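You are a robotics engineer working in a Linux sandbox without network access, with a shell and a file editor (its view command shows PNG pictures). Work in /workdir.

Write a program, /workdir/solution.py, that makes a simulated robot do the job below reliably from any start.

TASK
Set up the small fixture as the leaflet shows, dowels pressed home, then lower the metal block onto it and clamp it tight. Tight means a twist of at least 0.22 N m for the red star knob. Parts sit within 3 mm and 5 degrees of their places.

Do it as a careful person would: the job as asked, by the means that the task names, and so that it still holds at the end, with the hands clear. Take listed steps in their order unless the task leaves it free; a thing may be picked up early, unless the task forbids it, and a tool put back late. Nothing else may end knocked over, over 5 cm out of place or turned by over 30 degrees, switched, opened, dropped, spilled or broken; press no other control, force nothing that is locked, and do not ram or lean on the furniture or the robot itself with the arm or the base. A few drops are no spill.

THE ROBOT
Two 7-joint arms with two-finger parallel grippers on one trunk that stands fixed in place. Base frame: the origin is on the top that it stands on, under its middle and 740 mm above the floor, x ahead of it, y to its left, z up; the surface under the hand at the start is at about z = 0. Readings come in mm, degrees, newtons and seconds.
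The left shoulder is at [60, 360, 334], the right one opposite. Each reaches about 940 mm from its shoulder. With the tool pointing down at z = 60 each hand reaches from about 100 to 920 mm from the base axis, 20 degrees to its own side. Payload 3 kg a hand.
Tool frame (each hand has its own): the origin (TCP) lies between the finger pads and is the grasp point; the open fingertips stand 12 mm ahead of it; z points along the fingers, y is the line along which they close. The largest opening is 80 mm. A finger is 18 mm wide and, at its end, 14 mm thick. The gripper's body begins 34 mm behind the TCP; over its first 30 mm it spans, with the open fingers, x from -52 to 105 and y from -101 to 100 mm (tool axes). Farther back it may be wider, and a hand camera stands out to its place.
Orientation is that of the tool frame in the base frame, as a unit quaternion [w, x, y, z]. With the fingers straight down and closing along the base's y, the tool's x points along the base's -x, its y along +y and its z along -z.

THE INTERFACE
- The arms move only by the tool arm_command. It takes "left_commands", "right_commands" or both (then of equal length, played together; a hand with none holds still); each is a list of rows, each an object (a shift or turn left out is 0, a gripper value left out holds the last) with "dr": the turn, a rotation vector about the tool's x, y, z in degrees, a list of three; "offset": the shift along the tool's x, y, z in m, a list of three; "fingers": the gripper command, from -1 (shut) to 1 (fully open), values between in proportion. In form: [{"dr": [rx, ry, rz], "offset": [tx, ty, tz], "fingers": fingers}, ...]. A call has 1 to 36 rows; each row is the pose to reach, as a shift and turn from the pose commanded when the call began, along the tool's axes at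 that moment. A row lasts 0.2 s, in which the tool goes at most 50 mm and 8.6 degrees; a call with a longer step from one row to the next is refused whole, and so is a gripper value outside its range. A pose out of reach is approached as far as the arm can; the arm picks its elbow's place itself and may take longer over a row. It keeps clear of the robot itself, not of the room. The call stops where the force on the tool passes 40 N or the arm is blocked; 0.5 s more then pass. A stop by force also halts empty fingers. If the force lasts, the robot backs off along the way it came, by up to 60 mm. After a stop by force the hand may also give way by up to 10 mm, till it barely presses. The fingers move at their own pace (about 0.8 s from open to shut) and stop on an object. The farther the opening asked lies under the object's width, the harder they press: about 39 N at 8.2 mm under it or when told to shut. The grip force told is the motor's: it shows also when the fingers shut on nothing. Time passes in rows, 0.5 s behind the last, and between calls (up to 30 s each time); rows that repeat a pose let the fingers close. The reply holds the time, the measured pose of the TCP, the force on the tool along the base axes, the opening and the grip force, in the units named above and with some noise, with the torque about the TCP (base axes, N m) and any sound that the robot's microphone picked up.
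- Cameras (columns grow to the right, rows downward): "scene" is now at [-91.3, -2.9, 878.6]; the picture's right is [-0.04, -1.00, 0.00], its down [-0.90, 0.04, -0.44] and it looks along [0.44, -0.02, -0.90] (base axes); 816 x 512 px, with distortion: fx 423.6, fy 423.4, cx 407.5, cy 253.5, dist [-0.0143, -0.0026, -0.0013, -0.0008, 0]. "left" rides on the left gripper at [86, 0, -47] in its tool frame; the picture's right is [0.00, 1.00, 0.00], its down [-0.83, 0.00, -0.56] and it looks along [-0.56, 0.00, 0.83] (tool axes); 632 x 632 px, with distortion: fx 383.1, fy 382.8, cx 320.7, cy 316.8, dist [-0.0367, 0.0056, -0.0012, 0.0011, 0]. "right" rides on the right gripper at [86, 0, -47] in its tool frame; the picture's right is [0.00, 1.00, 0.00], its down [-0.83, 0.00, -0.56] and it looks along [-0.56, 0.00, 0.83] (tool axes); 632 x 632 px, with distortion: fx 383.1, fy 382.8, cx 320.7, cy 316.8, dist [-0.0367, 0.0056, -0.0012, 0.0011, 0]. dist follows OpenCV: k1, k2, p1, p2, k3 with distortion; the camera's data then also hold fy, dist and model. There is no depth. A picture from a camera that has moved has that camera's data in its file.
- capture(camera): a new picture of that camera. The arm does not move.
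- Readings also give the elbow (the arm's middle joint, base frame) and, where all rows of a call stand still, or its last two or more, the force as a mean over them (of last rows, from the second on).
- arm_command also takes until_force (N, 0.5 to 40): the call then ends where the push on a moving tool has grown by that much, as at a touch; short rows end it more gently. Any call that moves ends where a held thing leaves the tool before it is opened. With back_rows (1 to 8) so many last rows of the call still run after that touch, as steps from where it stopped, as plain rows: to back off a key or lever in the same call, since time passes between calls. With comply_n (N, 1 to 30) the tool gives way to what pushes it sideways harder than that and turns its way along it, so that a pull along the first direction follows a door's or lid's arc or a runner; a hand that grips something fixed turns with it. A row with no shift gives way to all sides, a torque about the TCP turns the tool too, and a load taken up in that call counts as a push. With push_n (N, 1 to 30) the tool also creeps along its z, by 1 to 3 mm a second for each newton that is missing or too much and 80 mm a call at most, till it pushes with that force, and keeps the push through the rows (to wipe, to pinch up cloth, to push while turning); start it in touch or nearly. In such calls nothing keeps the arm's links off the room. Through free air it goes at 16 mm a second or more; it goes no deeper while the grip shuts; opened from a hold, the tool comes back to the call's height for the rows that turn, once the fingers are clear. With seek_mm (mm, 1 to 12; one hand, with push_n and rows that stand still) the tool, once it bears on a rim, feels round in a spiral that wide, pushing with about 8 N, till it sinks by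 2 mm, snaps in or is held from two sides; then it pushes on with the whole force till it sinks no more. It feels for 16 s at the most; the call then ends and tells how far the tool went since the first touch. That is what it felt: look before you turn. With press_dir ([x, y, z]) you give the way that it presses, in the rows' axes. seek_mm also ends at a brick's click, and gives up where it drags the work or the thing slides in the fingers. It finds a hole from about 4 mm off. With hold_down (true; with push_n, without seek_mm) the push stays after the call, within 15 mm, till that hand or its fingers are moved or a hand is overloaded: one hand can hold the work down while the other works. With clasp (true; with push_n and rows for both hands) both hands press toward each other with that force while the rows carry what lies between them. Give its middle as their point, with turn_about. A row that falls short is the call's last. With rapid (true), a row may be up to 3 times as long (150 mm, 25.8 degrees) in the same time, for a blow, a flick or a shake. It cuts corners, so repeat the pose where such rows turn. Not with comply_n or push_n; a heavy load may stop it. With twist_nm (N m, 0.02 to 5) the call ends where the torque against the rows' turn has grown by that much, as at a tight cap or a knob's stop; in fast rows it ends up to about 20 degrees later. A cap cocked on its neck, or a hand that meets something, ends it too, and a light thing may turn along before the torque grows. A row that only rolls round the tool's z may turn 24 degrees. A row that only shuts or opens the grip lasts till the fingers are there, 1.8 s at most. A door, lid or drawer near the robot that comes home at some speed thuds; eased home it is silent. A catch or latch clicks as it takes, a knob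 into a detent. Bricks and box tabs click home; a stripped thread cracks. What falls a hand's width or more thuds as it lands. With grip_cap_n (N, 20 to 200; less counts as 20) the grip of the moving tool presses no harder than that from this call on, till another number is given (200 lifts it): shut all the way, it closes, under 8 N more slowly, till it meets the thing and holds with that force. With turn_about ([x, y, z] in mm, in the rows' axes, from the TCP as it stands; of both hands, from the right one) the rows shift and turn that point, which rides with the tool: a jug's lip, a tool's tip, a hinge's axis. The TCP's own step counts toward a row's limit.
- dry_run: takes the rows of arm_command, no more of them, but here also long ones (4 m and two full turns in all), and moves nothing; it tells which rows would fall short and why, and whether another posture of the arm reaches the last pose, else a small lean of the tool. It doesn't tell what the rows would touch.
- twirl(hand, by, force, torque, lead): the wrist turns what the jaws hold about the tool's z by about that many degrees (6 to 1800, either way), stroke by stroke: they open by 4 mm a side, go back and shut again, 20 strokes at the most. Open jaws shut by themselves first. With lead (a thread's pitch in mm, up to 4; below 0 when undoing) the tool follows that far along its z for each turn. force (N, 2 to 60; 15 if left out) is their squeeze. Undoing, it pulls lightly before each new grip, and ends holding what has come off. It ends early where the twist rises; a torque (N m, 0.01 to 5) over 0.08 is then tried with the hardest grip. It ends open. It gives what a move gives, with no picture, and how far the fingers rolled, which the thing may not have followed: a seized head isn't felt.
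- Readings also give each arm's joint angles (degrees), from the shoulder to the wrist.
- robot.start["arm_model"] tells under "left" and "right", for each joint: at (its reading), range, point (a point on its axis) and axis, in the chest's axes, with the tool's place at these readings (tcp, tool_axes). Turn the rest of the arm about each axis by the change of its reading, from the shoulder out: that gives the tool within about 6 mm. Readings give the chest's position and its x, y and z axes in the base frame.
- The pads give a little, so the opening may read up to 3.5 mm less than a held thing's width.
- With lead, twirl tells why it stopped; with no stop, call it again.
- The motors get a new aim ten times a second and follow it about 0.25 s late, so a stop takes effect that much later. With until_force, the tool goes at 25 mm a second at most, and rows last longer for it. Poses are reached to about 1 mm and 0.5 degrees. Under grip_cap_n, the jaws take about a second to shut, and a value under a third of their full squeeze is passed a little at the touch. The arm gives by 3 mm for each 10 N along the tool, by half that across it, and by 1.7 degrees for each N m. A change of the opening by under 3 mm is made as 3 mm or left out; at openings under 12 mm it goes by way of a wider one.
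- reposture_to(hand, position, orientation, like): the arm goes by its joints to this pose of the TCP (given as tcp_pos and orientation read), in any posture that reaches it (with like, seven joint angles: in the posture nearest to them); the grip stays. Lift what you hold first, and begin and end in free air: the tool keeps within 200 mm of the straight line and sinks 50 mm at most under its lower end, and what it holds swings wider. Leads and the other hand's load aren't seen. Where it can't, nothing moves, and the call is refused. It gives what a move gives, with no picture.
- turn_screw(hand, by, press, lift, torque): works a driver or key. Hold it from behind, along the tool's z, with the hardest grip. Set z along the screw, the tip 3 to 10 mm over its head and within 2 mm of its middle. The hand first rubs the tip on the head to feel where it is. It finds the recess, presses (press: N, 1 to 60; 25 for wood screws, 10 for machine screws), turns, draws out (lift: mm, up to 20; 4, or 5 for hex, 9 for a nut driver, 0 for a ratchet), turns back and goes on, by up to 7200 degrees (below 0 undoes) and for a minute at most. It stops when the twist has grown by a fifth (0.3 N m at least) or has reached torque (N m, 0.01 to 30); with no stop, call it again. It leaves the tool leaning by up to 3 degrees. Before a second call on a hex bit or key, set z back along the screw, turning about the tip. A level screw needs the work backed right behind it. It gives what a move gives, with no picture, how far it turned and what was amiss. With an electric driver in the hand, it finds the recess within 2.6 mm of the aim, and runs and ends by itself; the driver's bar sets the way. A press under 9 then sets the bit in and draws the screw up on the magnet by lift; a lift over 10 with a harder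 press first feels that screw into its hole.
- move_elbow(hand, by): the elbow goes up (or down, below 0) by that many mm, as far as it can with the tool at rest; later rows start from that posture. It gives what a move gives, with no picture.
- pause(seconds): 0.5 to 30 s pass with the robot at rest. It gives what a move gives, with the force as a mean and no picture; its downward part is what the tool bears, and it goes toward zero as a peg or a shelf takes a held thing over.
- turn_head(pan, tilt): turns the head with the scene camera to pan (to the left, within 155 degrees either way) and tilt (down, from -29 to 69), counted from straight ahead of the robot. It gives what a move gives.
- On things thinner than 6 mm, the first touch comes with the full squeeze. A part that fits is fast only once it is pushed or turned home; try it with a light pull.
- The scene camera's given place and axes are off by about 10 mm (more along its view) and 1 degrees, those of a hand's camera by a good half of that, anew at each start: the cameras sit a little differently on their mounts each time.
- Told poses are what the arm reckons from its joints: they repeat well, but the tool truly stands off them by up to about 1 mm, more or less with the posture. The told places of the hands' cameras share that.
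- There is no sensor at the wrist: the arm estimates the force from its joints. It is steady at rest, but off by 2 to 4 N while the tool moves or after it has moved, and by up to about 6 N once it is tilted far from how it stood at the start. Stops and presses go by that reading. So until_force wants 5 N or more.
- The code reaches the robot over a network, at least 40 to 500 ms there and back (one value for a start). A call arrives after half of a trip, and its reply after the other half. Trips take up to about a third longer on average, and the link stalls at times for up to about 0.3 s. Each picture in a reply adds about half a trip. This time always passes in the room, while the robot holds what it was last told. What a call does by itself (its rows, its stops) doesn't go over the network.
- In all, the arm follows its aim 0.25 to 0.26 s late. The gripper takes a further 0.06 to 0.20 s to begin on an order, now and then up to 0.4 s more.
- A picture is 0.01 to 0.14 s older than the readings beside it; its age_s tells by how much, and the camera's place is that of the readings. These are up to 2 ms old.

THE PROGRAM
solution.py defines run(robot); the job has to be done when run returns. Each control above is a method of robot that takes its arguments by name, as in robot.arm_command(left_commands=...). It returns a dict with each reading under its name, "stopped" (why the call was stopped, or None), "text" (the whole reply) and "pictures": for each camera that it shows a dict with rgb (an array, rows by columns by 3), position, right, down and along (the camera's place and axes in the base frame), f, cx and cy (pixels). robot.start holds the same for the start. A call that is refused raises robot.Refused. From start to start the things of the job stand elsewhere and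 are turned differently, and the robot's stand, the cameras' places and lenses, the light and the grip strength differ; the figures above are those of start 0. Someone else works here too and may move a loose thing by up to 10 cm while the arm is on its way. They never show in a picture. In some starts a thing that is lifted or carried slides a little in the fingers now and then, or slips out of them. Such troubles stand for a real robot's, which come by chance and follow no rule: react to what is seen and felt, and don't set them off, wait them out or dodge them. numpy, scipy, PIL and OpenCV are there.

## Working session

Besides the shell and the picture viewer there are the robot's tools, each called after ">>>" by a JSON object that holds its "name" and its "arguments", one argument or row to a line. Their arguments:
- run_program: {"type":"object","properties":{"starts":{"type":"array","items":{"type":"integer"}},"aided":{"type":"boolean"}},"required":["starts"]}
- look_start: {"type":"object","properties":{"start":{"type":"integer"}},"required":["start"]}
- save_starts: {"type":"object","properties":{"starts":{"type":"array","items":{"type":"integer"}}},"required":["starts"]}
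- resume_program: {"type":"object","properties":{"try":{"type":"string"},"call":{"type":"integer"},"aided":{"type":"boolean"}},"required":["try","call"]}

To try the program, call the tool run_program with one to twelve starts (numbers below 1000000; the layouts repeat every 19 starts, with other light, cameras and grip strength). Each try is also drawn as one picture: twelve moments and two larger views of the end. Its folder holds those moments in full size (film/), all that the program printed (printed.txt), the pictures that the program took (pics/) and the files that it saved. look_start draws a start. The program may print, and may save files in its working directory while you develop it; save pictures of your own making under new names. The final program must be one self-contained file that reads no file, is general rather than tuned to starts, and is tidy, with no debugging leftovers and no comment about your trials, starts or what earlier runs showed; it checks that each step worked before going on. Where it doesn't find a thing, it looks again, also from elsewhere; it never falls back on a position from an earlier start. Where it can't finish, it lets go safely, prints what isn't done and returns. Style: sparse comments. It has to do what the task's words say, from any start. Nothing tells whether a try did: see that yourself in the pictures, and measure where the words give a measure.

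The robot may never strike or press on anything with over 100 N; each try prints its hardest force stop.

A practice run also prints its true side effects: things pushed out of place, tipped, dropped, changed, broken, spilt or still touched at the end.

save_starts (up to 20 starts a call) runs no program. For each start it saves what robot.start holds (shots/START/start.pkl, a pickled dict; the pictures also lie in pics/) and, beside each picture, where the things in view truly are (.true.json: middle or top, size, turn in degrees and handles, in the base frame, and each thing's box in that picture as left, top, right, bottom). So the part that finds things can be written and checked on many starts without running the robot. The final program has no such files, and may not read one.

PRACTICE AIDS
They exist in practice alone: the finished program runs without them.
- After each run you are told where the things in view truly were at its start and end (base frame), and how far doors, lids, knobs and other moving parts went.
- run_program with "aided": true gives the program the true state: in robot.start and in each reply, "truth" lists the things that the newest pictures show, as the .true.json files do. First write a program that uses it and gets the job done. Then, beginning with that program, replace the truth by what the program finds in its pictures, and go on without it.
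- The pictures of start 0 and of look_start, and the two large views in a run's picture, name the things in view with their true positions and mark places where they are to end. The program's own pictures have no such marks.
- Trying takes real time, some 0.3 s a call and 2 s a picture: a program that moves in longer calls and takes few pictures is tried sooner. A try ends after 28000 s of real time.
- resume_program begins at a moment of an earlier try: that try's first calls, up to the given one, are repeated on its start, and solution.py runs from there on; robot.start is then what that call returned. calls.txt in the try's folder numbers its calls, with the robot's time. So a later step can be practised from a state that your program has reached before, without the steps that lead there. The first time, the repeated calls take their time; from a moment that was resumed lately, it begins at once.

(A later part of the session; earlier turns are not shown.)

```bash
cd /workdir; cat src/4_arm.py src/5_plan.py
```

```text
# ---------------------------------------------------------------- arms

CAMERA = pose((86, 0, -47), pitch=-34.2) @ pose(yaw=90)
ROBOT_BOXES = ([post(0, 0, 50, 0, 92), box(-100, 84, -28, 28, 88, 112), box(-50, 18, -18, 18, 112, 400)]
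               + [b for y in (360, -360) for b in (box(-100, 80, y - 98, y + 98, 0, 20), post(60, y, 68, 0, 110),
                                                   post(60, y, 58, 110, 240), post(60, y, 90, 240, 420))])


class Chain:
    """The joints of one arm, for many postures at once."""

    def __init__(self, model, chest):
        self.points = np.array(model["point"]) + chest
        self.axes = np.array(model["axis"]) / norm(model["axis"], axis=1)[:, None]
        # The forearm bulges along the sixth axis, so that joint's point is put there.
        self.points[5] += 55 * self.axes[5]
        self.at = np.array(model["at"])
        self.low, self.high = np.array(model["range"]).T
        self.tip = pose(np.array(model["tcp"]) + chest)
        self.tip[:3, :3] = Rotation.from_matrix(np.array(model["tool_axes"]).T).as_matrix()
        self.shoulder = self.points[1]
        self.hand = np.sign(self.axes[0, 2])

    def forward(self, q):
        """The tool's poses, and the joints' points and axes."""
        R, t = np.tile(np.eye(3), (len(q), 1, 1)), np.zeros((len(q), 3))
        points, axes = [], []
        for j in range(7):
            points.append(R @ self.points[j] + t)
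            axes.append(R @ self.axes[j])
            R = R @ Rotation.from_rotvec(np.outer(q[:, j] - self.at[j], self.axes[j]), degrees=True).as_matrix()
            t = points[-1] - R @ self.points[j]
        poses = np.tile(np.eye(4), (len(q), 1, 1))
        poses[:, :3, :3], poses[:, :3, 3] = R, t
        return poses @ self.tip, np.stack(points, 1), np.stack(axes, 1)

    def polar(self, T, wrist=None):
        """A tool pose around the shoulder: radius, bearing, and the heading as far as the wrist is or can be wound."""
        x, y = T[:2, 3] - self.shoulder[:2]
        bearing = np.degrees(np.arctan2(y, x))
        middle = bearing - self.hand * ((self.low[6] + self.high[6]) / 2 if wrist is None else wrist)
        return np.array([np.hypot(x, y), bearing, middle + wrap(heading(T) - middle)])

    def solve(self, poses):
        """Plain elbow-up postures for the poses, and their play: how far from a joint's end or a straight joint."""
        poses = np.array(poses)
        _, bearing, yaw = np.array([self.polar(T) for T in poses]).T
        q = np.tile([0.0, 10, 0, 120, 0, 60, 0], (len(poses), 1))
        q[:, 0], q[:, 6] = self.hand * bearing, self.hand * (bearing - yaw)
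        # The robot swings its elbow out when it reaches inward.
        swing = 40 * ramp(q[:, 0], -25, 15)
        for _ in range(30):
            reached, points, axes = self.forward(q)
            turn = Rotation.from_matrix(poses[:, :3, :3] @ reached[:, :3, :3].transpose(0, 2, 1)).as_rotvec()
            error = np.c_[(poses - reached)[:, :3, 3] / 300, turn]
            J = np.concatenate([np.cross(axes, reached[:, None, :3, 3] - points) / 300, axes], 2).transpose(0, 2, 1)
            ease = np.radians(0.3 * (np.clip(q, self.low + 25, self.high - 25) - q))
            ease[:, 2] += np.radians(0.15 * (swing - q[:, 2]))
            pull = np.linalg.solve(J @ J.transpose(0, 2, 1) + 2e-4 * np.eye(6), error[..., None] - J @ ease[..., None])
            step = np.degrees((J.transpose(0, 2, 1) @ pull)[..., 0] + ease)
            q = np.clip(q + step / np.maximum(1, np.abs(step).max(1, keepdims=True) / 20), self.low, self.high)
        play = np.c_[q - self.low, self.high - q, np.maximum(q[:, 5] - 5, 3), q[:, 3] - 38].min(1)
        return q, np.where(norm(error, axis=1) < 0.01, play, -1), points

    def sweep(self, a, b, wrist, blend):
        """Poses on the straight way from a to b, bent where it comes too near to the robot's own posts.

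        The lean of a fades out, and that of b comes in, over the share `blend` of the way.
        """
        start, end = self.polar(a, wrist), self.polar(b)
        spin, length = end[2] - start[2], norm(b[:3, 3] - a[:3, 3])
        leans = [untwist(inv(tool(T[:3, 3], heading(T))) @ T) for T in (a, b)]
        own, path = self.shoulder[:2], []
        steps = max(length / 30, abs(spin) / 12, norm(leans[1] - leans[0]) / 8, 15 * (1 - blend))
        for t in np.linspace(0, 1, int(steps) + 2):
            lean = leans[0] * ramp(t, blend, 0) + leans[1] * ramp(t, 1 - blend, 1)
            T = tool(a[:3, 3] + (b - a)[:3, 3] * t, start[2] + spin * t) @ twist(lean)
            bends = [(own, min(430, start[0] + (end[0] - start[0]) * t))]
            bends += [(centre, min(radius, norm(a[:2, 3] - centre) + 2 * length * t,
                                   norm(b[:2, 3] - centre) + 2 * length * (1 - t)))
                      for centre, radius in ((own, 330), (own * (1, -1), 330), (np.zeros(2), 230))]
            for centre, radius in bends:
                T[:2, 3] += (T[:2, 3] - centre) * max(0, radius / norm(T[:2, 3] - centre) - 1)
            path.append(T)
        return path


class Arm:
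    """One arm: its latest readings, its camera's mount, and what it holds."""

    def __init__(self, robot, side):
        self.robot, self.side = robot, side
        self.chain = Chain(robot.start["arm_model"][side], np.array(robot.start["chest position"]))
        self.outward = np.sign(self.chain.shoulder[1])
        self.home = tool(apply(pose((*self.chain.shoulder[:2], 400), 35 * self.outward), (450, 0, 0)), 0)
        self.mount, self.fixture = np.eye(4), None
        self.held, self.grip, self.gripped = None, None, 0
        self.tried, self.snapped = [], False
        self.read(robot.start)

    def read(self, reply):
        w, x, y, z = reply[self.side + "_orientation"]
        self.pose = pose(reply[self.side + "_tcp_pos"])
        self.pose[:3, :3] = Rotation.from_quat([x, y, z, w]).as_matrix()
        self.force = np.array(reply[self.side + "_contact_force"])
        self.moment = np.array(reply[self.side + "_moment"])
        self.opening = reply[self.side + "_gripper_width"]
        self.joints = np.array(reply[self.side + "_joint angles"])
        self.stopped = reply["stopped"]
        self.snapped |= "snap" in reply["text"]

    def rows(self, poses):
        rows, turn = [], np.zeros(3)
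        for T in poses:
            v = untwist(inv(self.pose) @ T)
            long_way = v[3:] * (1 - 360 / (norm(v[3:]) + 1e-9))
            turn = long_way if norm(v[3:]) > 1 and norm(long_way - turn) < norm(v[3:] - turn) else v[3:]
            rows.append({"offset": (v[:3] / 1000).tolist(), "dr": turn.tolist()})
        return rows

    def command(self, rows, **options):
        self.read(self.robot.arm_command(**{self.side + "_commands": rows}, **options))

    def follow(self, path, step=30, turn=7.5, settle=1, **options):
        """Runs through the poses in rows of at most `step` mm. Tells whether nothing stopped it."""
        poses, last = [], self.pose
        for T in path:
            v = untwist(inv(last) @ T)
            n = int(max(norm(v[:3]) / step, norm(v[3:]) / turn)) + 1
            poses += [last @ twist(v * k / n) for k in range(1, n + 1)]
            last = T
        poses += poses[-1:] * settle
        while poses:
            count = 1
            while count < min(36, len(poses)) and norm(untwist(inv(self.pose) @ poses[count])[3:]) < 150:
                count += 1
            self.command(self.rows(poses[:count]), **options)
            gap = untwist(inv(self.pose) @ poses[count - 1])
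            if self.stopped or norm(gap[:3]) > 12 or norm(gap[3:]) > 5:
                return False
            poses = poses[count:]
        return True

    def can_follow(self, *paths):
        """Asks the robot whether it can run through the paths, one after the other."""
        each = 36 // len(paths)
        poses = [path[round(k)] for path in paths for k in np.linspace(len(path) - 1, 0, min(each, len(path)))[::-1]]
        try:
            return "fall short" not in self.robot.dry_run(**{self.side + "_commands": self.rows(poses)})["text"]
        except self.robot.Refused:
            return False

    def holds(self):
        return bool(self.held) and self.opening > self.gripped - 4

    def load(self):
        return placed(self.grip, SHAPES[self.held].boxes) if self.held else []

    def set_opening(self, opening):
        if abs(opening - self.opening) > 1:
            self.command([{"fingers": float(np.clip(opening / 40 - 1, -1, 1))}] * 2)

    def cover(self):
        return placed(self.pose, PALM[:1] + finger_boxes(self.opening))

    def joint_points(self):
        return self.chain.forward(self.joints[None])[1][0]

    def body(self):
        """Rough boxes around the arm's links."""
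        joints = [*self.joint_points()[[1, 3, 4]], self.pose[:3, 3]]
        return [post(x, y, 65, z - 65, z + 65) for a, b in zip(joints, joints[1:]) for x, y, z in np.linspace(a, b, 6)]

    def view(self):
        return View(self.robot.capture(camera=self.side)["pictures"][self.side], self.mount, self.cover())

    def raise_elbow(self):
        """Raises an elbow that has swung far aside."""
        if self.chain.solve([self.pose])[2][0, 3, 2] - self.joint_points()[3, 2] > 40:
            with contextlib.suppress(self.robot.Refused):
                self.read(self.robot.move_elbow(hand=self.side, by=400))

    def off_plain(self, goal):
        return self.chain.solve([goal])[0][0] - self.joints

    def postures_to(self, goal, step):
        """The joints' way to the plain posture at the goal, with the TCP kept near the straight line."""
        off = self.off_plain(goal)
        t = np.linspace(0, 1, int(np.abs(off).max() / 20) + 2)[1:, None]
        q, line = self.joints + off * t, self.pose[:3, 3] + (goal - self.pose)[:3, 3] * t ** 0.5
        for _ in range(5 if np.abs(off[:3]).max() < 70 else 0):
            reached, points, axes = self.chain.forward(q)
            J = np.cross(axes, reached[:, None, :3, 3] - points)[:, :4]
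            pull = np.linalg.solve(J.transpose(0, 2, 1) @ J + 3e4 * np.eye(3), (line - reached[:, :3, 3])[..., None])
            q[:, :4] += np.degrees(J @ pull)[..., 0]
        q = np.clip([self.joints, *q], self.chain.low, self.chain.high)
        return np.vstack([np.linspace(a, b, int(np.abs(b - a).max() / step) + 2)[1:] for a, b in zip(q, q[1:])])

    def unwind(self, goal):
        """Goes by the joints, in small steps, to the plain posture at the goal. Tells whether it could."""
        postures = self.postures_to(goal, 30)
        for q, T in zip(postures, [*self.chain.forward(postures)[0][:-1], goal]):
            x, y, z, w = Rotation.from_matrix(T[:3, :3]).as_quat().tolist()
            try:
                self.read(self.robot.reposture_to(hand=self.side, position=T[:3, 3].tolist(),
                                                  orientation=[w, x, y, z], like=q.tolist()))
            except self.robot.Refused:
                return False
            if self.stopped:
                raise Trouble(f"the {self.side} arm was stopped on its way")
        return True
# ---------------------------------------------------------------- planning

WIDTHS = {"plate": 56, "block": 56, "strap": 24, "knob": 38, "thin": 12, "thick": 16}
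HAND_CORNERS = np.vstack([apply(B, corners(half)) for B, half in PALM])
ROBOT_POINTS = skin(ROBOT_BOXES, 20)
JAW_SLACK = 16
DOWEL_START = 7.5
FLAT = pose(pitch=-90)
ROUGH_PITCHES = (-45, -35, -27, -22, -12, 0, 20, 35, 45, 50)


def tip_depth(pitch):
    """How far the pads' lowest corner lies under the TCP."""
    return 12 * np.cos(np.radians(pitch)) + 9 * abs(np.sin(np.radians(pitch)))


def grasps(name, rough=False):
    """Tool poses in the frame of a part with which it can be fitted: pose, width and cost."""
    floor, width = 1.5 - SHAPES[name].half[0 if name in DOWELS else 2], WIDTHS[name]
    if name in ("plate", "block"):
        # Held near its end, the heavy block may swing down.
        offsets = (0, 12, 18, 24, 30, 38) if name == "plate" or rough else (0, 12, 18, 24, 30)
        for side, pitch, off in itertools.product((1, -1), (0, 15, 30, 40), offsets):
            z = floor + tip_depth(pitch) if name == "plate" else 17
            yield tool((0, -side * off, z), -90 * side, pitch), width, off / 8 + pitch / 40
    elif name == "strap":
        for yaw, pitch, x in itertools.product((0, 180), (0, 20, -12), (0, -10, -20)):
            cost = abs(x) / 15 + abs(pitch) / 15 + (yaw == 0) / 2
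            yield tool((x, 0, floor + tip_depth(pitch)), yaw, pitch), width, cost
    elif name == "knob":
        yield tool((0, 0, 4), 0), width, 0
    else:
        # A leaning hand leaves the dowel's -z end free and can stand it upright.
        for pitch in (45, 35, -22):
            at = (tip_depth(90 - abs(pitch)) + DOWEL_START - 12.5, 0, floor + tip_depth(pitch))
            yield FLAT @ tool(at, 180 * (pitch < 0), pitch), width, abs(pitch - 45) / 60


def rough_grasps(name):
    """Tool poses with which a part can be moved about on the table."""
    if name in DOWELS:
        for yaw, skew, pitch in itertools.product((0, 90), (0, 15, -15, 25, -25), (0, 12, 25, 45, 60, -22)):
            at = (0, 0, 1.5 - SHAPES[name].half[0] + tip_depth(pitch))
            width = 28 if yaw else WIDTHS[name] + 8 * bool(skew)
            yield FLAT @ tool(at, yaw + skew, pitch), width, yaw / 45 + (skew / 20) ** 2 + max(pitch / 40, -pitch / 12)
    elif name == "knob":
        for pitch in (0, 20, 35, 50, -20):
            yield tool((0, 0, 6), 0, pitch), WIDTHS[name], max(pitch / 30, -pitch / 12)
    else:
        yield from grasps(name, True)
    if name == "strap":
        for yaw, pitch, x in itertools.product((0, 180), (0, 20, 40, 55), (0, -20, 20, -34, 34)):
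            yield tool((x, 0, tip_depth(pitch) - 4.5), yaw, pitch), WIDTHS[name], abs(x) / 15 + pitch / 15
        for yaw, skew, pitch, x in itertools.product((0, 180), (25, -25, 40, -40), (0, 20, 40), (0, -18, 18)):
            width, cost = round(WIDTHS[name] + 0.6 * abs(skew)), abs(x) / 15 + pitch / 15 + abs(skew) / 10
            yield tool((x, 0, tip_depth(pitch) - 4.5), yaw + skew, pitch), width, cost


def squared(name, grasp):
    """A grasp as it is once the closing jaws have turned the strap square to them."""
    skew = wrap(heading(grasp), 180) if name == "strap" and abs(grasp[2, 1]) < 0.5 else 0
    return moved(grasp, grasp[:2, 3], -skew)


def hand_fits(T, opening, points):
    """Whether the hand at T stays off the table, and its fingers off the points."""
    fingers = placed(T, finger_boxes(opening) + finger_boxes(opening + JAW_SLACK))
    lowest = min(apply(B, corners(half))[:, 2].min() for B, half in fingers)
    return apply(T, HAND_CORNERS)[:, 2].min() > 4 and lowest > 1 and distance(points, fingers) > 1


def any_grasps(name, T, points):
    """Tool poses in the frame of a part that lies anyhow, among the points: pose, width and cost."""
    half, up = SHAPES[name].half, T[2, :3]
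    if name in ROUND:
        axes = [np.cross(Z, up)] if abs(up[2]) < 0.95 else [pose(yaw=yaw)[:3, 0] for yaw in range(0, 180, 30)]
    else:
        axes = [axis for axis in (X, Y, Z) if half @ axis < 32 and abs(up @ axis) < 0.75]
    pad = np.array(list(itertools.product(range(-8, 9, 2), [0], range(-7, 12, 2))))
    # The pads touch a round part only near its axis.
    low, high, full = ((-4, -4, -4 if name == "knob" else -10), (4, 4, 10), 0.35) if name in ROUND else (-half, half, 1)
    for y, pitch in itertools.product([axis * side / norm(axis) for axis in axes for side in (1, -1)], ROUGH_PITCHES):
        width, first = 2 * (half[0] if name in ROUND else half @ np.abs(y)), Z if abs(y[2]) < 0.5 else X
        down, grasp, found = y * (up @ y) - up, np.eye(4), []
        grasp[:3, :3] = np.array([np.cross(y, down / norm(down)), y, down / norm(down)]).T @ pose(pitch=pitch)[:3, :3]
        ways = first, np.cross(y, first)
        steps = [np.outer(np.linspace(-1, 1, 13) * (np.abs(way) @ half + 3), way) for way in ways]
        for at in (steps[0][:, None] + steps[1]).reshape(-1, 3):
            touch = apply(shifted(grasp, at), pad)
            overlap = ((touch > low) & (touch < high)).all(1).mean() / full
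            if overlap > (0.55 if name in ROUND else 0.35):
                found.append((norm(at) / 15 + 4 * (1 - overlap), shifted(grasp, at)))
        for cost, G in sorted(found, key=lambda pair: pair[0]):
            if distance(SHAPES[name].points, placed(G, PALM)) > 3 and hand_fits(T @ G, width, points):
                yield G, width, cost + abs(pitch) / 40


def turnings(name, T, points):
    """Grasps of a fallen part, each with an attitude in which it can then be set down; the most helpful first."""
    half, found = SHAPES[name].half, {}
    for grasp, width, cost in any_grasps(name, T, points):
        y = grasp[:3, 1]
        first = Z if abs(y[2]) < 0.5 else X
        ups = first, -first, np.cross(y, first), np.cross(first, y)
        for up, short in itertools.product(ups, (0, 7, -7, 14, -14)):
            tipping = np.degrees(np.arctan2(np.abs(np.cross(y, up)) @ half, np.abs(up) @ half))
            key, rest = (*grasp[:3, :3].round(2).flat, *up.round(2)), np.eye(4)
            rest[:3, :3] = pose(pitch=short)[:3, :3] @ np.array([np.cross(y, up), y, up])
            rest[2, 3] = -apply(rest, BODIES[name])[:, 2].min()
            tilt = angle_between((rest @ grasp)[:3, 2], -Z)
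            total = cost + 20 * turns_left(name, up) + abs(short) / 4 + tilt / 40
            if (abs(short) < tipping / 2 and tilt < 60 and total < found.get(key, [np.inf])[0]
                    and hand_fits(rest @ grasp, width, [])):
                found[key] = total, grasp, width, rest
    return [option[1:] for option in sorted(found.values(), key=lambda option: option[0])]


def presses(name, T):
    """Poses of the shut hand on top of a part."""
    half, top = SHAPES[name].half, apply(T, BODIES[name])[:, 2].max()
    spots = [T[:3, 3] + T[:3, half.argmax()] * half.max() * share for share in (0, 0.3, -0.3, 0.6, -0.6)]
    return [tool((*spot[:2], top + tip_depth(pitch)), heading(T) + yaw, pitch) @ pose(side * Y)
            for spot in spots for pitch in (0, 15, 35, 55) for yaw in range(0, 360, 30) for side in (0, 8, -8)]


def alike(name, T):
    """The poses in which a lying part looks the same."""
    turns = {"knob": range(0, 360, 36), "thin": (0, 180), "thick": (0, 180)}.get(name, (0,))
    return [moved(T, T[:2, 3], turn) for turn in (turns if lies_level(name, T) else (0,))]


def moved(T, to, turn=0):
    return pose((*to, 0), turn) @ pose((*-T[:2, 3], 0)) @ T


def seats(name):
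    """The poses in the fixture in which a part may be let go."""
    if name in DOWELS:
        return [pose((*SEATS[name][:2, 3], PALLET_TOP + 14 - DOWEL_START), yaw) for yaw in range(0, 360, 15)]
    if name == "knob":
        return [SEATS[name] @ pose(yaw=yaw) for yaw in range(0, 360, 30)]
    return [SEATS[name]]


def looking(target, yaw, pitch, span):
    """The tool pose that aims the hand's camera at a point."""
    camera = tool((0, 0, 0), yaw, pitch) @ CAMERA
    return tool(target - camera[:3, 2] * span - camera[:3, 3], yaw, pitch)


def near(points, centre, radius):
    return points[norm(points - centre, axis=1) < radius]


def links(joints):
    """Points along the forearm and wrist."""
    return np.vstack([np.linspace(joints[3], joints[4], 8), np.linspace(joints[3], joints[5], 8)[5:], joints[6]])


class Room:
    """What stands around one arm, as boxes and as points."""

    def __init__(self, arm, things, extra, mat_end):
        self.arm, self.chain = arm, arm.chain
        # A wall may stand right behind the mat.
        self.back = max(mat_end - 28, (things["leaflet"] @ LEAFLET_BOARD)[0, 3] + 110 if "leaflet" in things else 620)
        self.boxes = boxes_of(things)
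        self.goods = np.vstack([apply(T, SHAPES[name].points) for name, T in things.items()] + [skin(extra, 20)])
        self.points = np.vstack([self.goods, ROBOT_POINTS])

    def gap(self, T, opening, load=(), trust=0):
        """The least distance from a hand with its load to anything; the table does not count for the fingers."""
        boxes = placed(T, [*PALM, *load]) + placed(raised(T, 7), finger_boxes(opening))
        outline = apply(T, np.vstack([HAND_CORNERS, *(apply(B, corners(half)) for B, half in load)]))
        middle = apply(T, (0, 0, -90))
        goods, robot = (distance(near(points, middle, 240), boxes) for points in (self.goods, ROBOT_POINTS))
        return min(goods, robot + trust, outline[:, 2].min(), self.back - outline[:, 0].max(), 60)

    def arm_is_clear(self, joints, radius=66):
        points = links(joints)
        return min(points[:, 2].min(), distance(points, self.boxes), self.back - points[:, 0].max()) > radius

    def strain(self, poses, opening, lifts=(0, 30, 60), least=4, swing=False):
        """A cost for each pose with its way up: high where it is tight or hard to reach, infinite if impossible."""
        costs, places = np.full(len(poses), np.inf), np.array(poses)[:, :3, 3]
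        _, play, joints = self.chain.solve([raised(T, lift) for lift in (lifts[0], lifts[-1]) for T in poses])
        play = play.reshape(2, -1).min(0)
        own, other = (norm(places[:, :2] - self.chain.shoulder[:2] * (1, side), axis=1) for side in (1, -1))
        # By swinging its elbow, the arm gets nearer to its foot than in a plain posture.
        play = np.maximum(play, 3 * (swing & (own < 330) & (places[:, 2] < 100)))
        crossing = np.maximum(0, np.abs(places[:, 1] - self.chain.shoulder[1]) - 480) / 60 + 6 * ramp(other, 310, 220)
        for k in np.flatnonzero(play > 2):
            if self.arm_is_clear(joints[k]) and self.gap(poses[k], opening) >= least:
                gap = min(self.gap(raised(poses[k], lift), opening) for lift in lifts)
                if gap >= least:
                    costs[k] = 4 * least / gap + 25 / min(play[k], 40) + crossing[k]
        for T in self.arm.tried:
            costs += 1.5 * (np.abs((poses - T) * (60, 60, 60, 1)).max((1, 2)) < 10)
        return costs

    def route(self, a, b, opening, load=()):
        """A way from a to b that rises no higher than it must. A load stays low where it can."""
        # A hand that would pass through a straight wrist turns upright instead.
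        wrist = self.arm.joints[6] if a is self.arm.pose else None
        sweeps = (self.chain.sweep(a, b, wrist, blend) for blend in (1, 0.3))
        path = max(sweeps, key=lambda path: np.minimum(self.chain.solve(path)[0][:, 5], 12).mean())
        margins = [min(20, self.gap(raised(T, 300), opening, load, 16)) for T in path]
        heights = np.array([T[2, 3] for T in path])
        if load:
            heights[1:-1] = heights.min()
        for _ in range(22):
            heights = np.minimum(np.maximum.accumulate(heights), np.maximum.accumulate(heights[::-1])[::-1])
            path = [raised(T, z - T[2, 3]) for T, z in zip(path, heights)]
            _, play, joints = self.chain.solve(path)
            tight = [T[2, 3] < 440 and (self.gap(T, opening, load, 16) < margins[k]
                                        or play[k] > 0 and not self.arm_is_clear(joints[k]))
                     for k, T in enumerate(path)]
            if not any(tight):
                break
            heights += 20 * np.array(tight)
        return [raised(T, heights[max(0, k - 1):k + 2].max() - T[2, 3]) for k, T in enumerate(path)] + [b]

    def routes(self, goal, opening, load=()):
        """The direct way from where the arm is, then ways round, then ways that begin with a level step aside."""
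        start = self.arm.pose
        yield self.route(start, goal, opening, load)
        asides = [shifted(start, pose(yaw=yaw)[:3, 0] * 100 + 30 * Z) for yaw in (0, 45, -45, 90, -90)]
        for via in [*asides, tool((380, 60 * self.arm.outward, 320), 0), self.arm.home]:
            if self.gap(via, opening, load) > 15 and self.chain.solve([via])[1][0] > 5:
                yield self.route(start, via, opening, load) + self.route(via, goal, opening, load)
        least = min(15, self.gap(start, opening, load, 16) - 2)
        for length, yaw in itertools.product((70, 140), (0, 45, -45, 90, -90)):
            level = [shifted(start, pose(yaw=yaw)[:3, 0] * length * t) for t in np.linspace(0.2, 1, 5)]
            if all(self.gap(T, opening, load, 16) > least for T in level):
                yield level + self.route(level[-1], goal, opening, load)

    def escapes(self, opening, load=()):
        """Poses that the arm can reach by its joints, in a plain posture, without touching anything."""
        start = self.arm.pose
        least = min(15, self.gap(start, opening, load, 16) - 2)
        upright = tool(start[:3, 3], heading(start))
        for goal in [raised(T, lift) for lift in (0, 60, 130, 200) for T in (start, upright)] + [self.arm.home]:
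            poses, joints, _ = self.chain.forward(self.arm.postures_to(goal, 4))
            if (self.chain.solve([goal])[1][0] > 5 and all(self.arm_is_clear(points, 60) for points in joints)
                    and all(self.gap(T, opening, load, 16) > least for T in poses)):
                yield goal
```

```bash
cd /workdir; sed -n 1,400p src/6_job.py
```

```text
# ---------------------------------------------------------------- the job

STEPS = {"plate": "laying the plate on its pins", "thin": "pressing the thin dowel home",
         "thick": "pressing the thick dowel home", "block": "lowering the block", "strap": "laying the strap on",
         "knob": "tightening the knob"}
# How far over its seat a part first meets the fixture, how far over it it may be let go, and the push to get it there.
ENTRIES = {"plate": (PIN_TOP - POST_TOP, 3, 10), "thin": (DOWEL_START, 4, 8), "thick": (DOWEL_START, 4, 8),
           "block": (14, 3, 13), "strap": (STUD_TOP - BLOCK_TOP, 3, 10), "knob": (STUD_TOP - STRAP_TOP, 12, 10)}
TWIST = 0.22
FIXTURE_VIEWS = ((0, 30, 280), (45, 15, 280), (-90, 0, 260), (-135, 15, 280), (-45, 10, 260), (-180, 30, 280))
SEARCH_SPOTS = ((330, -330), (330, 330), (200, 0), (520, -430), (520, 430), (450, 0), (250, -520), (250, 520))


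class Workplace:
    """Knows where things are, and moves the arms among them."""

    def __init__(self, robot):
        self.robot = robot
        self.arms = [Arm(robot, side) for side in ("left", "right")]
        self.things = {}
        self.members = alone("fixture")
        self.scene_shift = np.zeros(3)
        self.overview, self.mat_end = None, 700
        self.fallen, self.lost_at = set(), {}

    def known(self, arm, *without):
        """The poses of all things, the fixture's as this arm reckons it."""
        fixture = self.things.get("fixture") if arm.fixture is None else arm.fixture
        poses = {**self.things, **{name: fixture @ seat for name, seat in self.members.items() if fixture is not None}}
        return {name: T for name, T in poses.items() if name not in (*without, arm.held)}

    def room(self, arm, *without):
        other, = (other for other in self.arms if other is not arm)
        return Room(arm, self.known(arm, *without), placed(other.home, PALM), self.mat_end)

    def free_way(self, arm, goal):
        return next(filter(arm.can_follow, self.room(arm).routes(goal, arm.opening, arm.load())), None)

    def move(self, arm, goal):
        """Goes to a pose. An arm that is wound up so that it finds no way first takes a plain posture."""
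        arm.raise_elbow()
        path = self.free_way(arm, goal)
        if path is None and any(map(arm.unwind, self.room(arm).escapes(arm.opening, arm.load()))):
            path = self.free_way(arm, goal)
        if path is None:
            raise Trouble(f"the {arm.side} arm finds no way")
        if not arm.follow(path, settle=2):
            raise Trouble(f"the {arm.side} arm was stopped on its way: {arm.stopped or 'out of reach'}")

    def park(self, arm):
        if norm(arm.pose[:3, 3] - arm.home[:3, 3]) > 10:
            try:
                self.move(arm, arm.home)
            except Trouble:
                arm.follow([raised(arm.pose, max(0, 380 - arm.pose[2, 3]))], until_force=15)
                self.move(arm, arm.home)
            arm.raise_elbow()
            if np.abs(arm.off_plain(arm.home)).max() > 15:
                arm.unwind(arm.home)

    def make_way(self, arm):
        for other in self.arms:
            if other is not arm:
                self.park(other)

    def travel(self, arm, goal):
        self.make_way(arm)
        self.move(arm, goal)

    def go_to_best(self, poses, opening, least, arms=None, without=(), costs=0):
        """Takes the arm that suits best to the easiest of the poses."""
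        options = []
        for arm in arms or self.arms:
            strain = self.room(arm, *without).strain(poses, opening, (0, 30), least) + costs
            options += [(cost, arm, T) for cost, T in zip(strain, poses) if np.isfinite(cost)]
        for _, arm, T in sorted(options, key=lambda option: option[0])[:40]:
            self.make_way(arm)
            if not arm.can_follow(self.room(arm).route(arm.pose, T, opening)):
                self.park(arm)
                if not arm.can_follow(self.room(arm).route(arm.pose, T, opening)):
                    continue
            arm.set_opening(opening)
            self.travel(arm, T)
            return arm
        raise Trouble("no hand can get there")

    def look_at(self, target, marks=(), pitches=(30, 15, 45, 0), yaws=range(0, 360, 30), span=210, arms=None,
                without=()):
        """A hand's picture of a point, from a side where nothing hides the marks."""
        poses = [looking(target, yaw, pitch, span) for pitch in pitches for yaw in yaws]
        boxes = boxes_of(self.known(self.arms[0], *without))
        marks = np.vstack([target, *marks])
        costs = [20 * hidden((T @ CAMERA)[:3, 3], marks, boxes, 2).mean() + k // len(yaws) / 2
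                 for k, T in enumerate(poses)]
        arm = self.go_to_best(poses, 80, 15, arms, costs=np.array(costs))
        return arm, arm.view()

    def notice(self, view, again):
        """Searches a view for the loose things: where they were, if `again`, and everywhere if they have gone."""
        finder = Finder(view)
        if "fixture" in self.things:
            finder.explain(boxes_of({name: self.things["fixture"] @ seat for name, seat in self.members.items()}))
        loose = [name for name in FACES if name not in self.things or again and name not in self.members]
        loose = [name for name in loose if name == "fixture" or name not in self.members]
        for name in [name for name in loose if name in self.things]:
            T = finder.find(name, around(self.things[name], 22))
            if T is not None:
                loose.remove(name)
                finder.explain(boxes_of({name: T}))
        if not again:
            finder.explain(boxes_of(self.things))
        missed = []
        for name in loose:
            gone = name not in self.things or name in self.fallen or finder.is_bare(self.things[name][:3, 3])
            T = finder.find(name) if gone else None
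            if T is None:
                missed.append(name)
            else:
                self.things[name] = T
                finder.explain(boxes_of({name: T}))
        return missed

    def scene(self):
        view = View(self.robot.capture(camera="scene")["pictures"]["scene"])
        view.pose = shifted(view.pose, self.scene_shift)
        return view

    def survey(self):
        for arm in self.arms:
            self.park(arm)
        view = self.scene()
        missed, self.mat_end = self.notice(view, True), Finder(view).mat_end()
        self.overview = view, dict(self.things), [B for arm in self.arms for B in arm.body()]
        return missed

    def look_over(self, spot):
        """Looks down on the mat around a spot with a hand's camera, for the things that are missing."""
        with contextlib.suppress(Trouble):
            self.notice(self.look_at((*spot, 0), span=380)[1], False)

    def shows_near(self, name, spot):
        self.things.pop(name, None)
        self.look_over(spot)
        return name in self.things

    def search(self, name):
        if not any(self.shows_near(name, spot) for spot in SEARCH_SPOTS):
            raise Trouble(f"the {name} is nowhere to be seen")

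    def calibrate(self, arm):
        """Finds the fixture as this arm reckons it, and how the arm's camera sits."""
        views, guess = [], self.things["fixture"]
        boxes = boxes_of(self.known(arm, "fixture"))
        for yaw, pitch, span in FIXTURE_VIEWS:
            try:
                _, view = self.look_at(apply(guess, (31, 0, 10)), (), (pitch,), [heading(guess) + yaw * arm.outward],
                                       span, [arm], ["fixture"])
            except Trouble:
                continue
            for depth in (0, 12, -12, 24, -24):
                view.pose = view.told @ pose((0, 0, depth))
                T = Finder(view).find("fixture", around(guess @ pose((31, 0, 0)), 60))
                if T is not None:
                    T, fits = fit([view], alone("fixture"), T, [20, 20, 20, 1, 1, 3], boxes, (14, 8, 5, 3, 2))
                    if fits > 0.7:
                        views.append((view, T))
                        break
            if len(views) == 4:
                break
        if len(views) < 3:
            raise Trouble("the fixture is not seen well")
        fixture, mount, misfit = calibrate(views, lying("fixture", *views[0][1][:2, 3], heading(views[0][1])), boxes)
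        if misfit > 0.6:
            raise Trouble("the pictures of the fixture disagree")
        arm.fixture, arm.mount = fixture, mount
        shift = np.r_[fixture[:2, 3] - guess[:2, 3], 0]
        self.scene_shift += shift
        self.things = {**{name: shifted(T, shift) for name, T in self.things.items()}, "fixture": fixture}

    def refresh(self, arm, view, *without):
        """Corrects the poses of the loose things that a hand's picture shows."""
        for name, T in self.known(arm, *self.members, *without).items():
            if norm(T[:3, 3] - view.eye) < (600 if name == "leaflet" else 380):
                T, fits = refit(view, name, T, boxes_of(self.known(arm, name)), 7)
                if fits > 0.65:
                    self.things[name] = T

    def inspect(self, name):
        """Finds a part with a hand's camera, with the way round that it lies."""
        self.survey()
        widest = THIN_GIRTH
        for attempt in range(5):
            if name not in self.things:
                self.search(name)
            T = self.things[name]
            marks = apply(T, corners(SHAPES[name].half))
            if name == "block":
                yaws = [heading(T) + side + turn for side in (0, 180) for turn in (0, 20, -20, 35, -35)]
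                arm, view = self.look_at(T[:3, 3], marks, (0, -12, 8, -24), yaws, 230, without=[name])
            else:
                arm, view = self.look_at(T[:3, 3], marks, without=[name])
            finder = Finder(view)
            finder.explain(boxes_of({member: arm.fixture @ seat for member, seat in self.members.items()}))
            found = finder.find(name, around(T, 25))
            if found is None:
                finder.explain(boxes_of(self.known(arm, name, *self.members)))
                found = finder.find(name, around(T, 130))
                if found is not None and norm((found - T)[:3, 3]) > 25:
                    self.things[name] = found
                    continue
            if found is None:
                if name in self.survey() or attempt:
                    self.search(name)
                continue
            if name == "thin" and finder.girth(found) > widest:
                widest = finder.girth(found)
                self.swap_dowels(found)
                continue
            self.things[name] = {"block": finder.facing_front, "knob": finder.on_lobe}.get(name, np.array)(found)
            self.refresh(arm, view, name)
            return
        raise Trouble(f"the {name} is not seen well")

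    def swap_dowels(self, T):
        """Notes that the dowel at T, which passed for the thin one, is the thick one."""
        poses = {"thick": T, "thin": self.things.get("thick")}
        del self.things["thin"]
        self.things.update({name: lying(name, *P[:2, 3], heading(P)) for name, P in poses.items() if P is not None})

    def hunt(self, name, spot, seeds):
        """Looks at a spot from three sides for a part in any attitude. Gives a pose and the share that fits."""
        half, views = SHAPES[name].half, []
        self.things[name] = pose(spot + (0, 0, half.max() - 10)) @ FACE_FRAMES["+" + "xyz"[half.argmax()]]
        close = [((0, 15, -12, 30), range(yaw - 40, yaw + 41, 20), 200 + 1.3 * half.max()) for yaw in (0, 120, 240)]
        distant = [((0, -12, -24), (yaw, yaw + 20), 340) for yaw in range(0, 360, 60)]
        for side in close + distant:
            with contextlib.suppress(Trouble):
                arm, view = self.look_at(spot + (0, 0, 8), (), *side, without=[name])
                view.pose = shifted(view.pose, (self.things["fixture"] - arm.fixture)[:3, 3])
                views.append(view)
            if len(views) == 3:
                break
        del self.things[name]
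        things = {**self.things, **{member: self.things["fixture"] @ seat for member, seat in self.members.items()}}
        seeds = [T for T in seeds if norm(T[:2, 3] - spot[:2]) < 60]
        return Hunt(views, name, spot, things).find(seeds) if len(views) > 1 else (None, 0)

    def likely_spots(self, name):
        """Where a fallen part may be: where it shows on the mat, where the scene has changed, and on the fixture."""
        before, stood, arms = self.overview
        last = self.things.get(name)
        if name not in self.survey():
            yield self.things[name][:3, 3]
        after, stand, arms_now = self.overview
        known = [B for other, T in (*stood.items(), *stand.items()) if other != "fixture" for B in boxes_of({other: T})]
        fixture, size = self.things["fixture"], 2.7 * np.sqrt(np.sort(SHAPES[name].half)[1:].prod())
        if last is not None and (last[2, 3] > 45 or name not in self.lost_at):
            yield last[:3, 3]
        if name in self.lost_at and self.shows_near(name, self.lost_at[name]):
            yield self.things[name][:3, 3]
        found = changes(before, after, known + arms + arms_now, boxes_of(self.known(self.arms[0], name)))
        found = sorted(found, key=lambda pair: abs(np.log(pair[1] / size)) + norm(pair[0] - fixture[:3, 3]) / 300)
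        yield from (spot for spot, _ in found[:3])
        if last is not None:
            yield last[:3, 3]
        yield from apply(fixture, [(65, 35, 10), (65, -35, 10), (130, 0, 10), (0, 0, 10)])
        with contextlib.suppress(Trouble):
            self.search(name)
            yield self.things[name][:3, 3]

    def locate(self, name):
        """Finds a fallen part. A dowel mirrors the mat, so a weak match counts if the next spot has none better."""
        seeds = [self.things["fixture"] @ raised(SEATS[name], 3)] + ([self.things[name]] if name in self.things else [])
        overview, tried, found = self.overview, [], []
        for spot in self.likely_spots(name):
            if all(norm(spot - other) > 15 for other in tried):
                tried.append(spot)
                found.append(self.hunt(name, spot, seeds))
                T, share = max(found, key=lambda pair: pair[1])
                if share > (0.38 if len(found) == 2 and name in DOWELS else 0.5):
                    self.things[name] = T
                    self.lost_at.pop(name, None)
                    self.overview = self.overview[0], dict(self.things), self.overview[2]
                    return T
        self.overview = overview
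        raise Trouble(f"the {name} is nowhere to be seen")


class Job(Workplace):
    """Handles the parts."""

    def fittings(self, name):
        """The ways to hold a part so that it can be fitted: cost, arm, grasp, width and seat."""
        found = []
        for arm in self.arms:
            room = self.room(arm, name)
            for grasp, width, cost in grasps(name):
                strain = room.strain([arm.fixture @ seat @ grasp for seat in seats(name)], width + 8, (0, 30, 60, 90))
                found += [(cost + strain[k], arm, grasp, width, seats(name)[k])
                          for k in strain.argsort()[:3] if np.isfinite(strain[k])]
        return found

    def picks(self, name, poses, ways):
        """Pairs poses of a part with ways to hold it, cheapest first."""
        found = []
        for arm in self.arms:
            pairs = [(way, T) for way in ways if way[1] is arm for T in poses]
            for width in {way[3] for way, _ in pairs}:
                some = [(way, T) for way, T in pairs if way[3] == width]
                strain = self.room(arm, name).strain([T @ way[2] for way, T in some], width + JAW_SLACK,
                                                     swing=ways[0][4] is None)
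                found += [(way[0] + cost, T, *way[1:]) for (way, T), cost in zip(some, strain) if np.isfinite(cost)]
        return sorted(found, key=lambda pick: pick[0])

    def way_to(self, arm, T, width):
        self.make_way(arm)
        arm.raise_elbow()
        return self.room(arm).route(arm.pose, raised(T, 50), width + JAW_SLACK) + [T]

    def holds(self, name, T, ways, tries=12):
        """The picks of a part at T that the robot says it can go for, cheapest first."""
        asked = dict.fromkeys(self.arms, 0)
        for pick in self.picks(name, alike(name, T), ways):
            _, place, arm, grasp, width, _ = pick
            asked[arm] += 1
            if asked[arm] <= tries and arm.can_follow(self.way_to(arm, place @ grasp, width)):
                yield pick

    def can_carry(self, arm, name, grasp, width, T, goal, over, rise=np.inf, plain=False):
        """Whether the arm can go for the part and take it from T to the goal, rising no more than `rise`."""
        hold = squared(name, grasp)
        start, end = raised(T @ grasp, 25), raised(goal @ hold, over)
        on = self.room(arm, name).route(start, end, width, placed(inv(hold), SHAPES[name].boxes)) + [goal @ hold]
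        return (max(P[2, 3] for P in on) < max(start[2, 3], end[2, 3]) + rise
                and (not plain or arm.chain.solve(on)[1].min() > 2)
                and arm.can_follow(self.way_to(arm, T @ grasp, width), on))

    def bring(self, name):
        """Picks a part up, first moving it to where it can be taken the right way if need be. Gives arm and seat."""
        ways = self.fittings(name)
        for _ in range(4):
            self.inspect(name)
            for _, T, arm, grasp, width, seat in self.holds(name, self.things[name], ways):
                if self.can_carry(arm, name, grasp, width, T, arm.fixture @ seat, ENTRIES[name][0] + 25, plain=True):
                    self.pick(arm, name, T, grasp, width)
                    return arm, seat
            for arm in self.arms:
                self.park(arm)
            if not (self.carry_off(name, self.shifts(name, ways)) or self.drag(name)):
                break
        raise Trouble(f"the {name} cannot be taken the right way")

    def rough_ways(self, name):
        """The ways to hold a part just to move it. Those that would swing it against something cost more."""
        T, ways = self.things[name], []
        points = near(self.room(self.arms[0], name).goods, T[:3, 3], 90)
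        for grasp, width, cost in rough_grasps(name) if lies_level(name, T) else list(any_grasps(name, T, []))[::15]:
            jams = distance(points, boxes_of({name: T @ grasp @ inv(squared(name, grasp))})) < 0
            ways += [(cost + 4 * jams, arm, grasp, width, None) for arm in self.arms]
        return ways

    def free_spots(self, name, start):
        """Open places on the mat, the best first."""
        points = self.room(self.arms[0], name).points[:, :2]
        radius, rated = norm(SHAPES[name].half), []
        for spot in itertools.product(range(160, 540, 40), range(-440, 441, 40)):
            clear = norm(points - spot, axis=1).min() - radius
            if clear > 20:
                rated.append((norm(start - spot) / 100 + 6 * max(0, 1 - clear / 100), spot))
        return [spot for _, spot in sorted(rated)]

    def carry_off(self, name, moves):
        """Makes the first of the moves that the arm can make, if possible one that stays low. Tells whether it did."""
        low, any_height = itertools.tee(itertools.islice(moves, 60))
        for some, rise in ((itertools.islice(low, 30), 45), (any_height, np.inf)):
            for arm, grasp, width, T, goal in some:
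                if self.can_carry(arm, name, grasp, width, T, goal, 25, rise):
                    self.pick(arm, name, T, grasp, width)
                    self.put_down(arm, goal @ squared(name, grasp))
                    return True
        return False

    def shifts(self, name, ways):
        """Moves that set a part down where it can be taken in one of the ways; the awkward ones come last."""
        holds = list(itertools.islice(self.holds(name, self.things[name], self.rough_ways(name), 40), 5))
        start, ways, awkward = on_table(name, self.things[name]), sorted(ways, key=lambda way: way[0])[:10], []
        for spot in self.free_spots(name, start[:2, 3])[:40:2] if holds else ():
            onward = self.picks(name, [moved(start, spot, turn) for turn in range(0, 360, 30)], ways)
            for (cost, place, *_), (_, T, arm, grasp, width, _) in itertools.product(onward[:3], holds):
                way = 0, arm, squared(name, grasp), width, None
                for strain, goal, *_ in self.picks(name, alike(name, place), [way])[:1]:
                    if cost + strain < ways[0][0] + 5.5:
                        yield arm, grasp, width, T, goal
                    else:
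                        awkward.append((cost + strain, (arm, grasp, width, T, goal)))
        yield from (move for _, move in sorted(awkward, key=lambda pair: pair[0]))

    def turns(self, name):
        """Moves that set a fallen part down on the open mat, as near to its right attitude as one grasp allows."""
        T = self.things[name]
```

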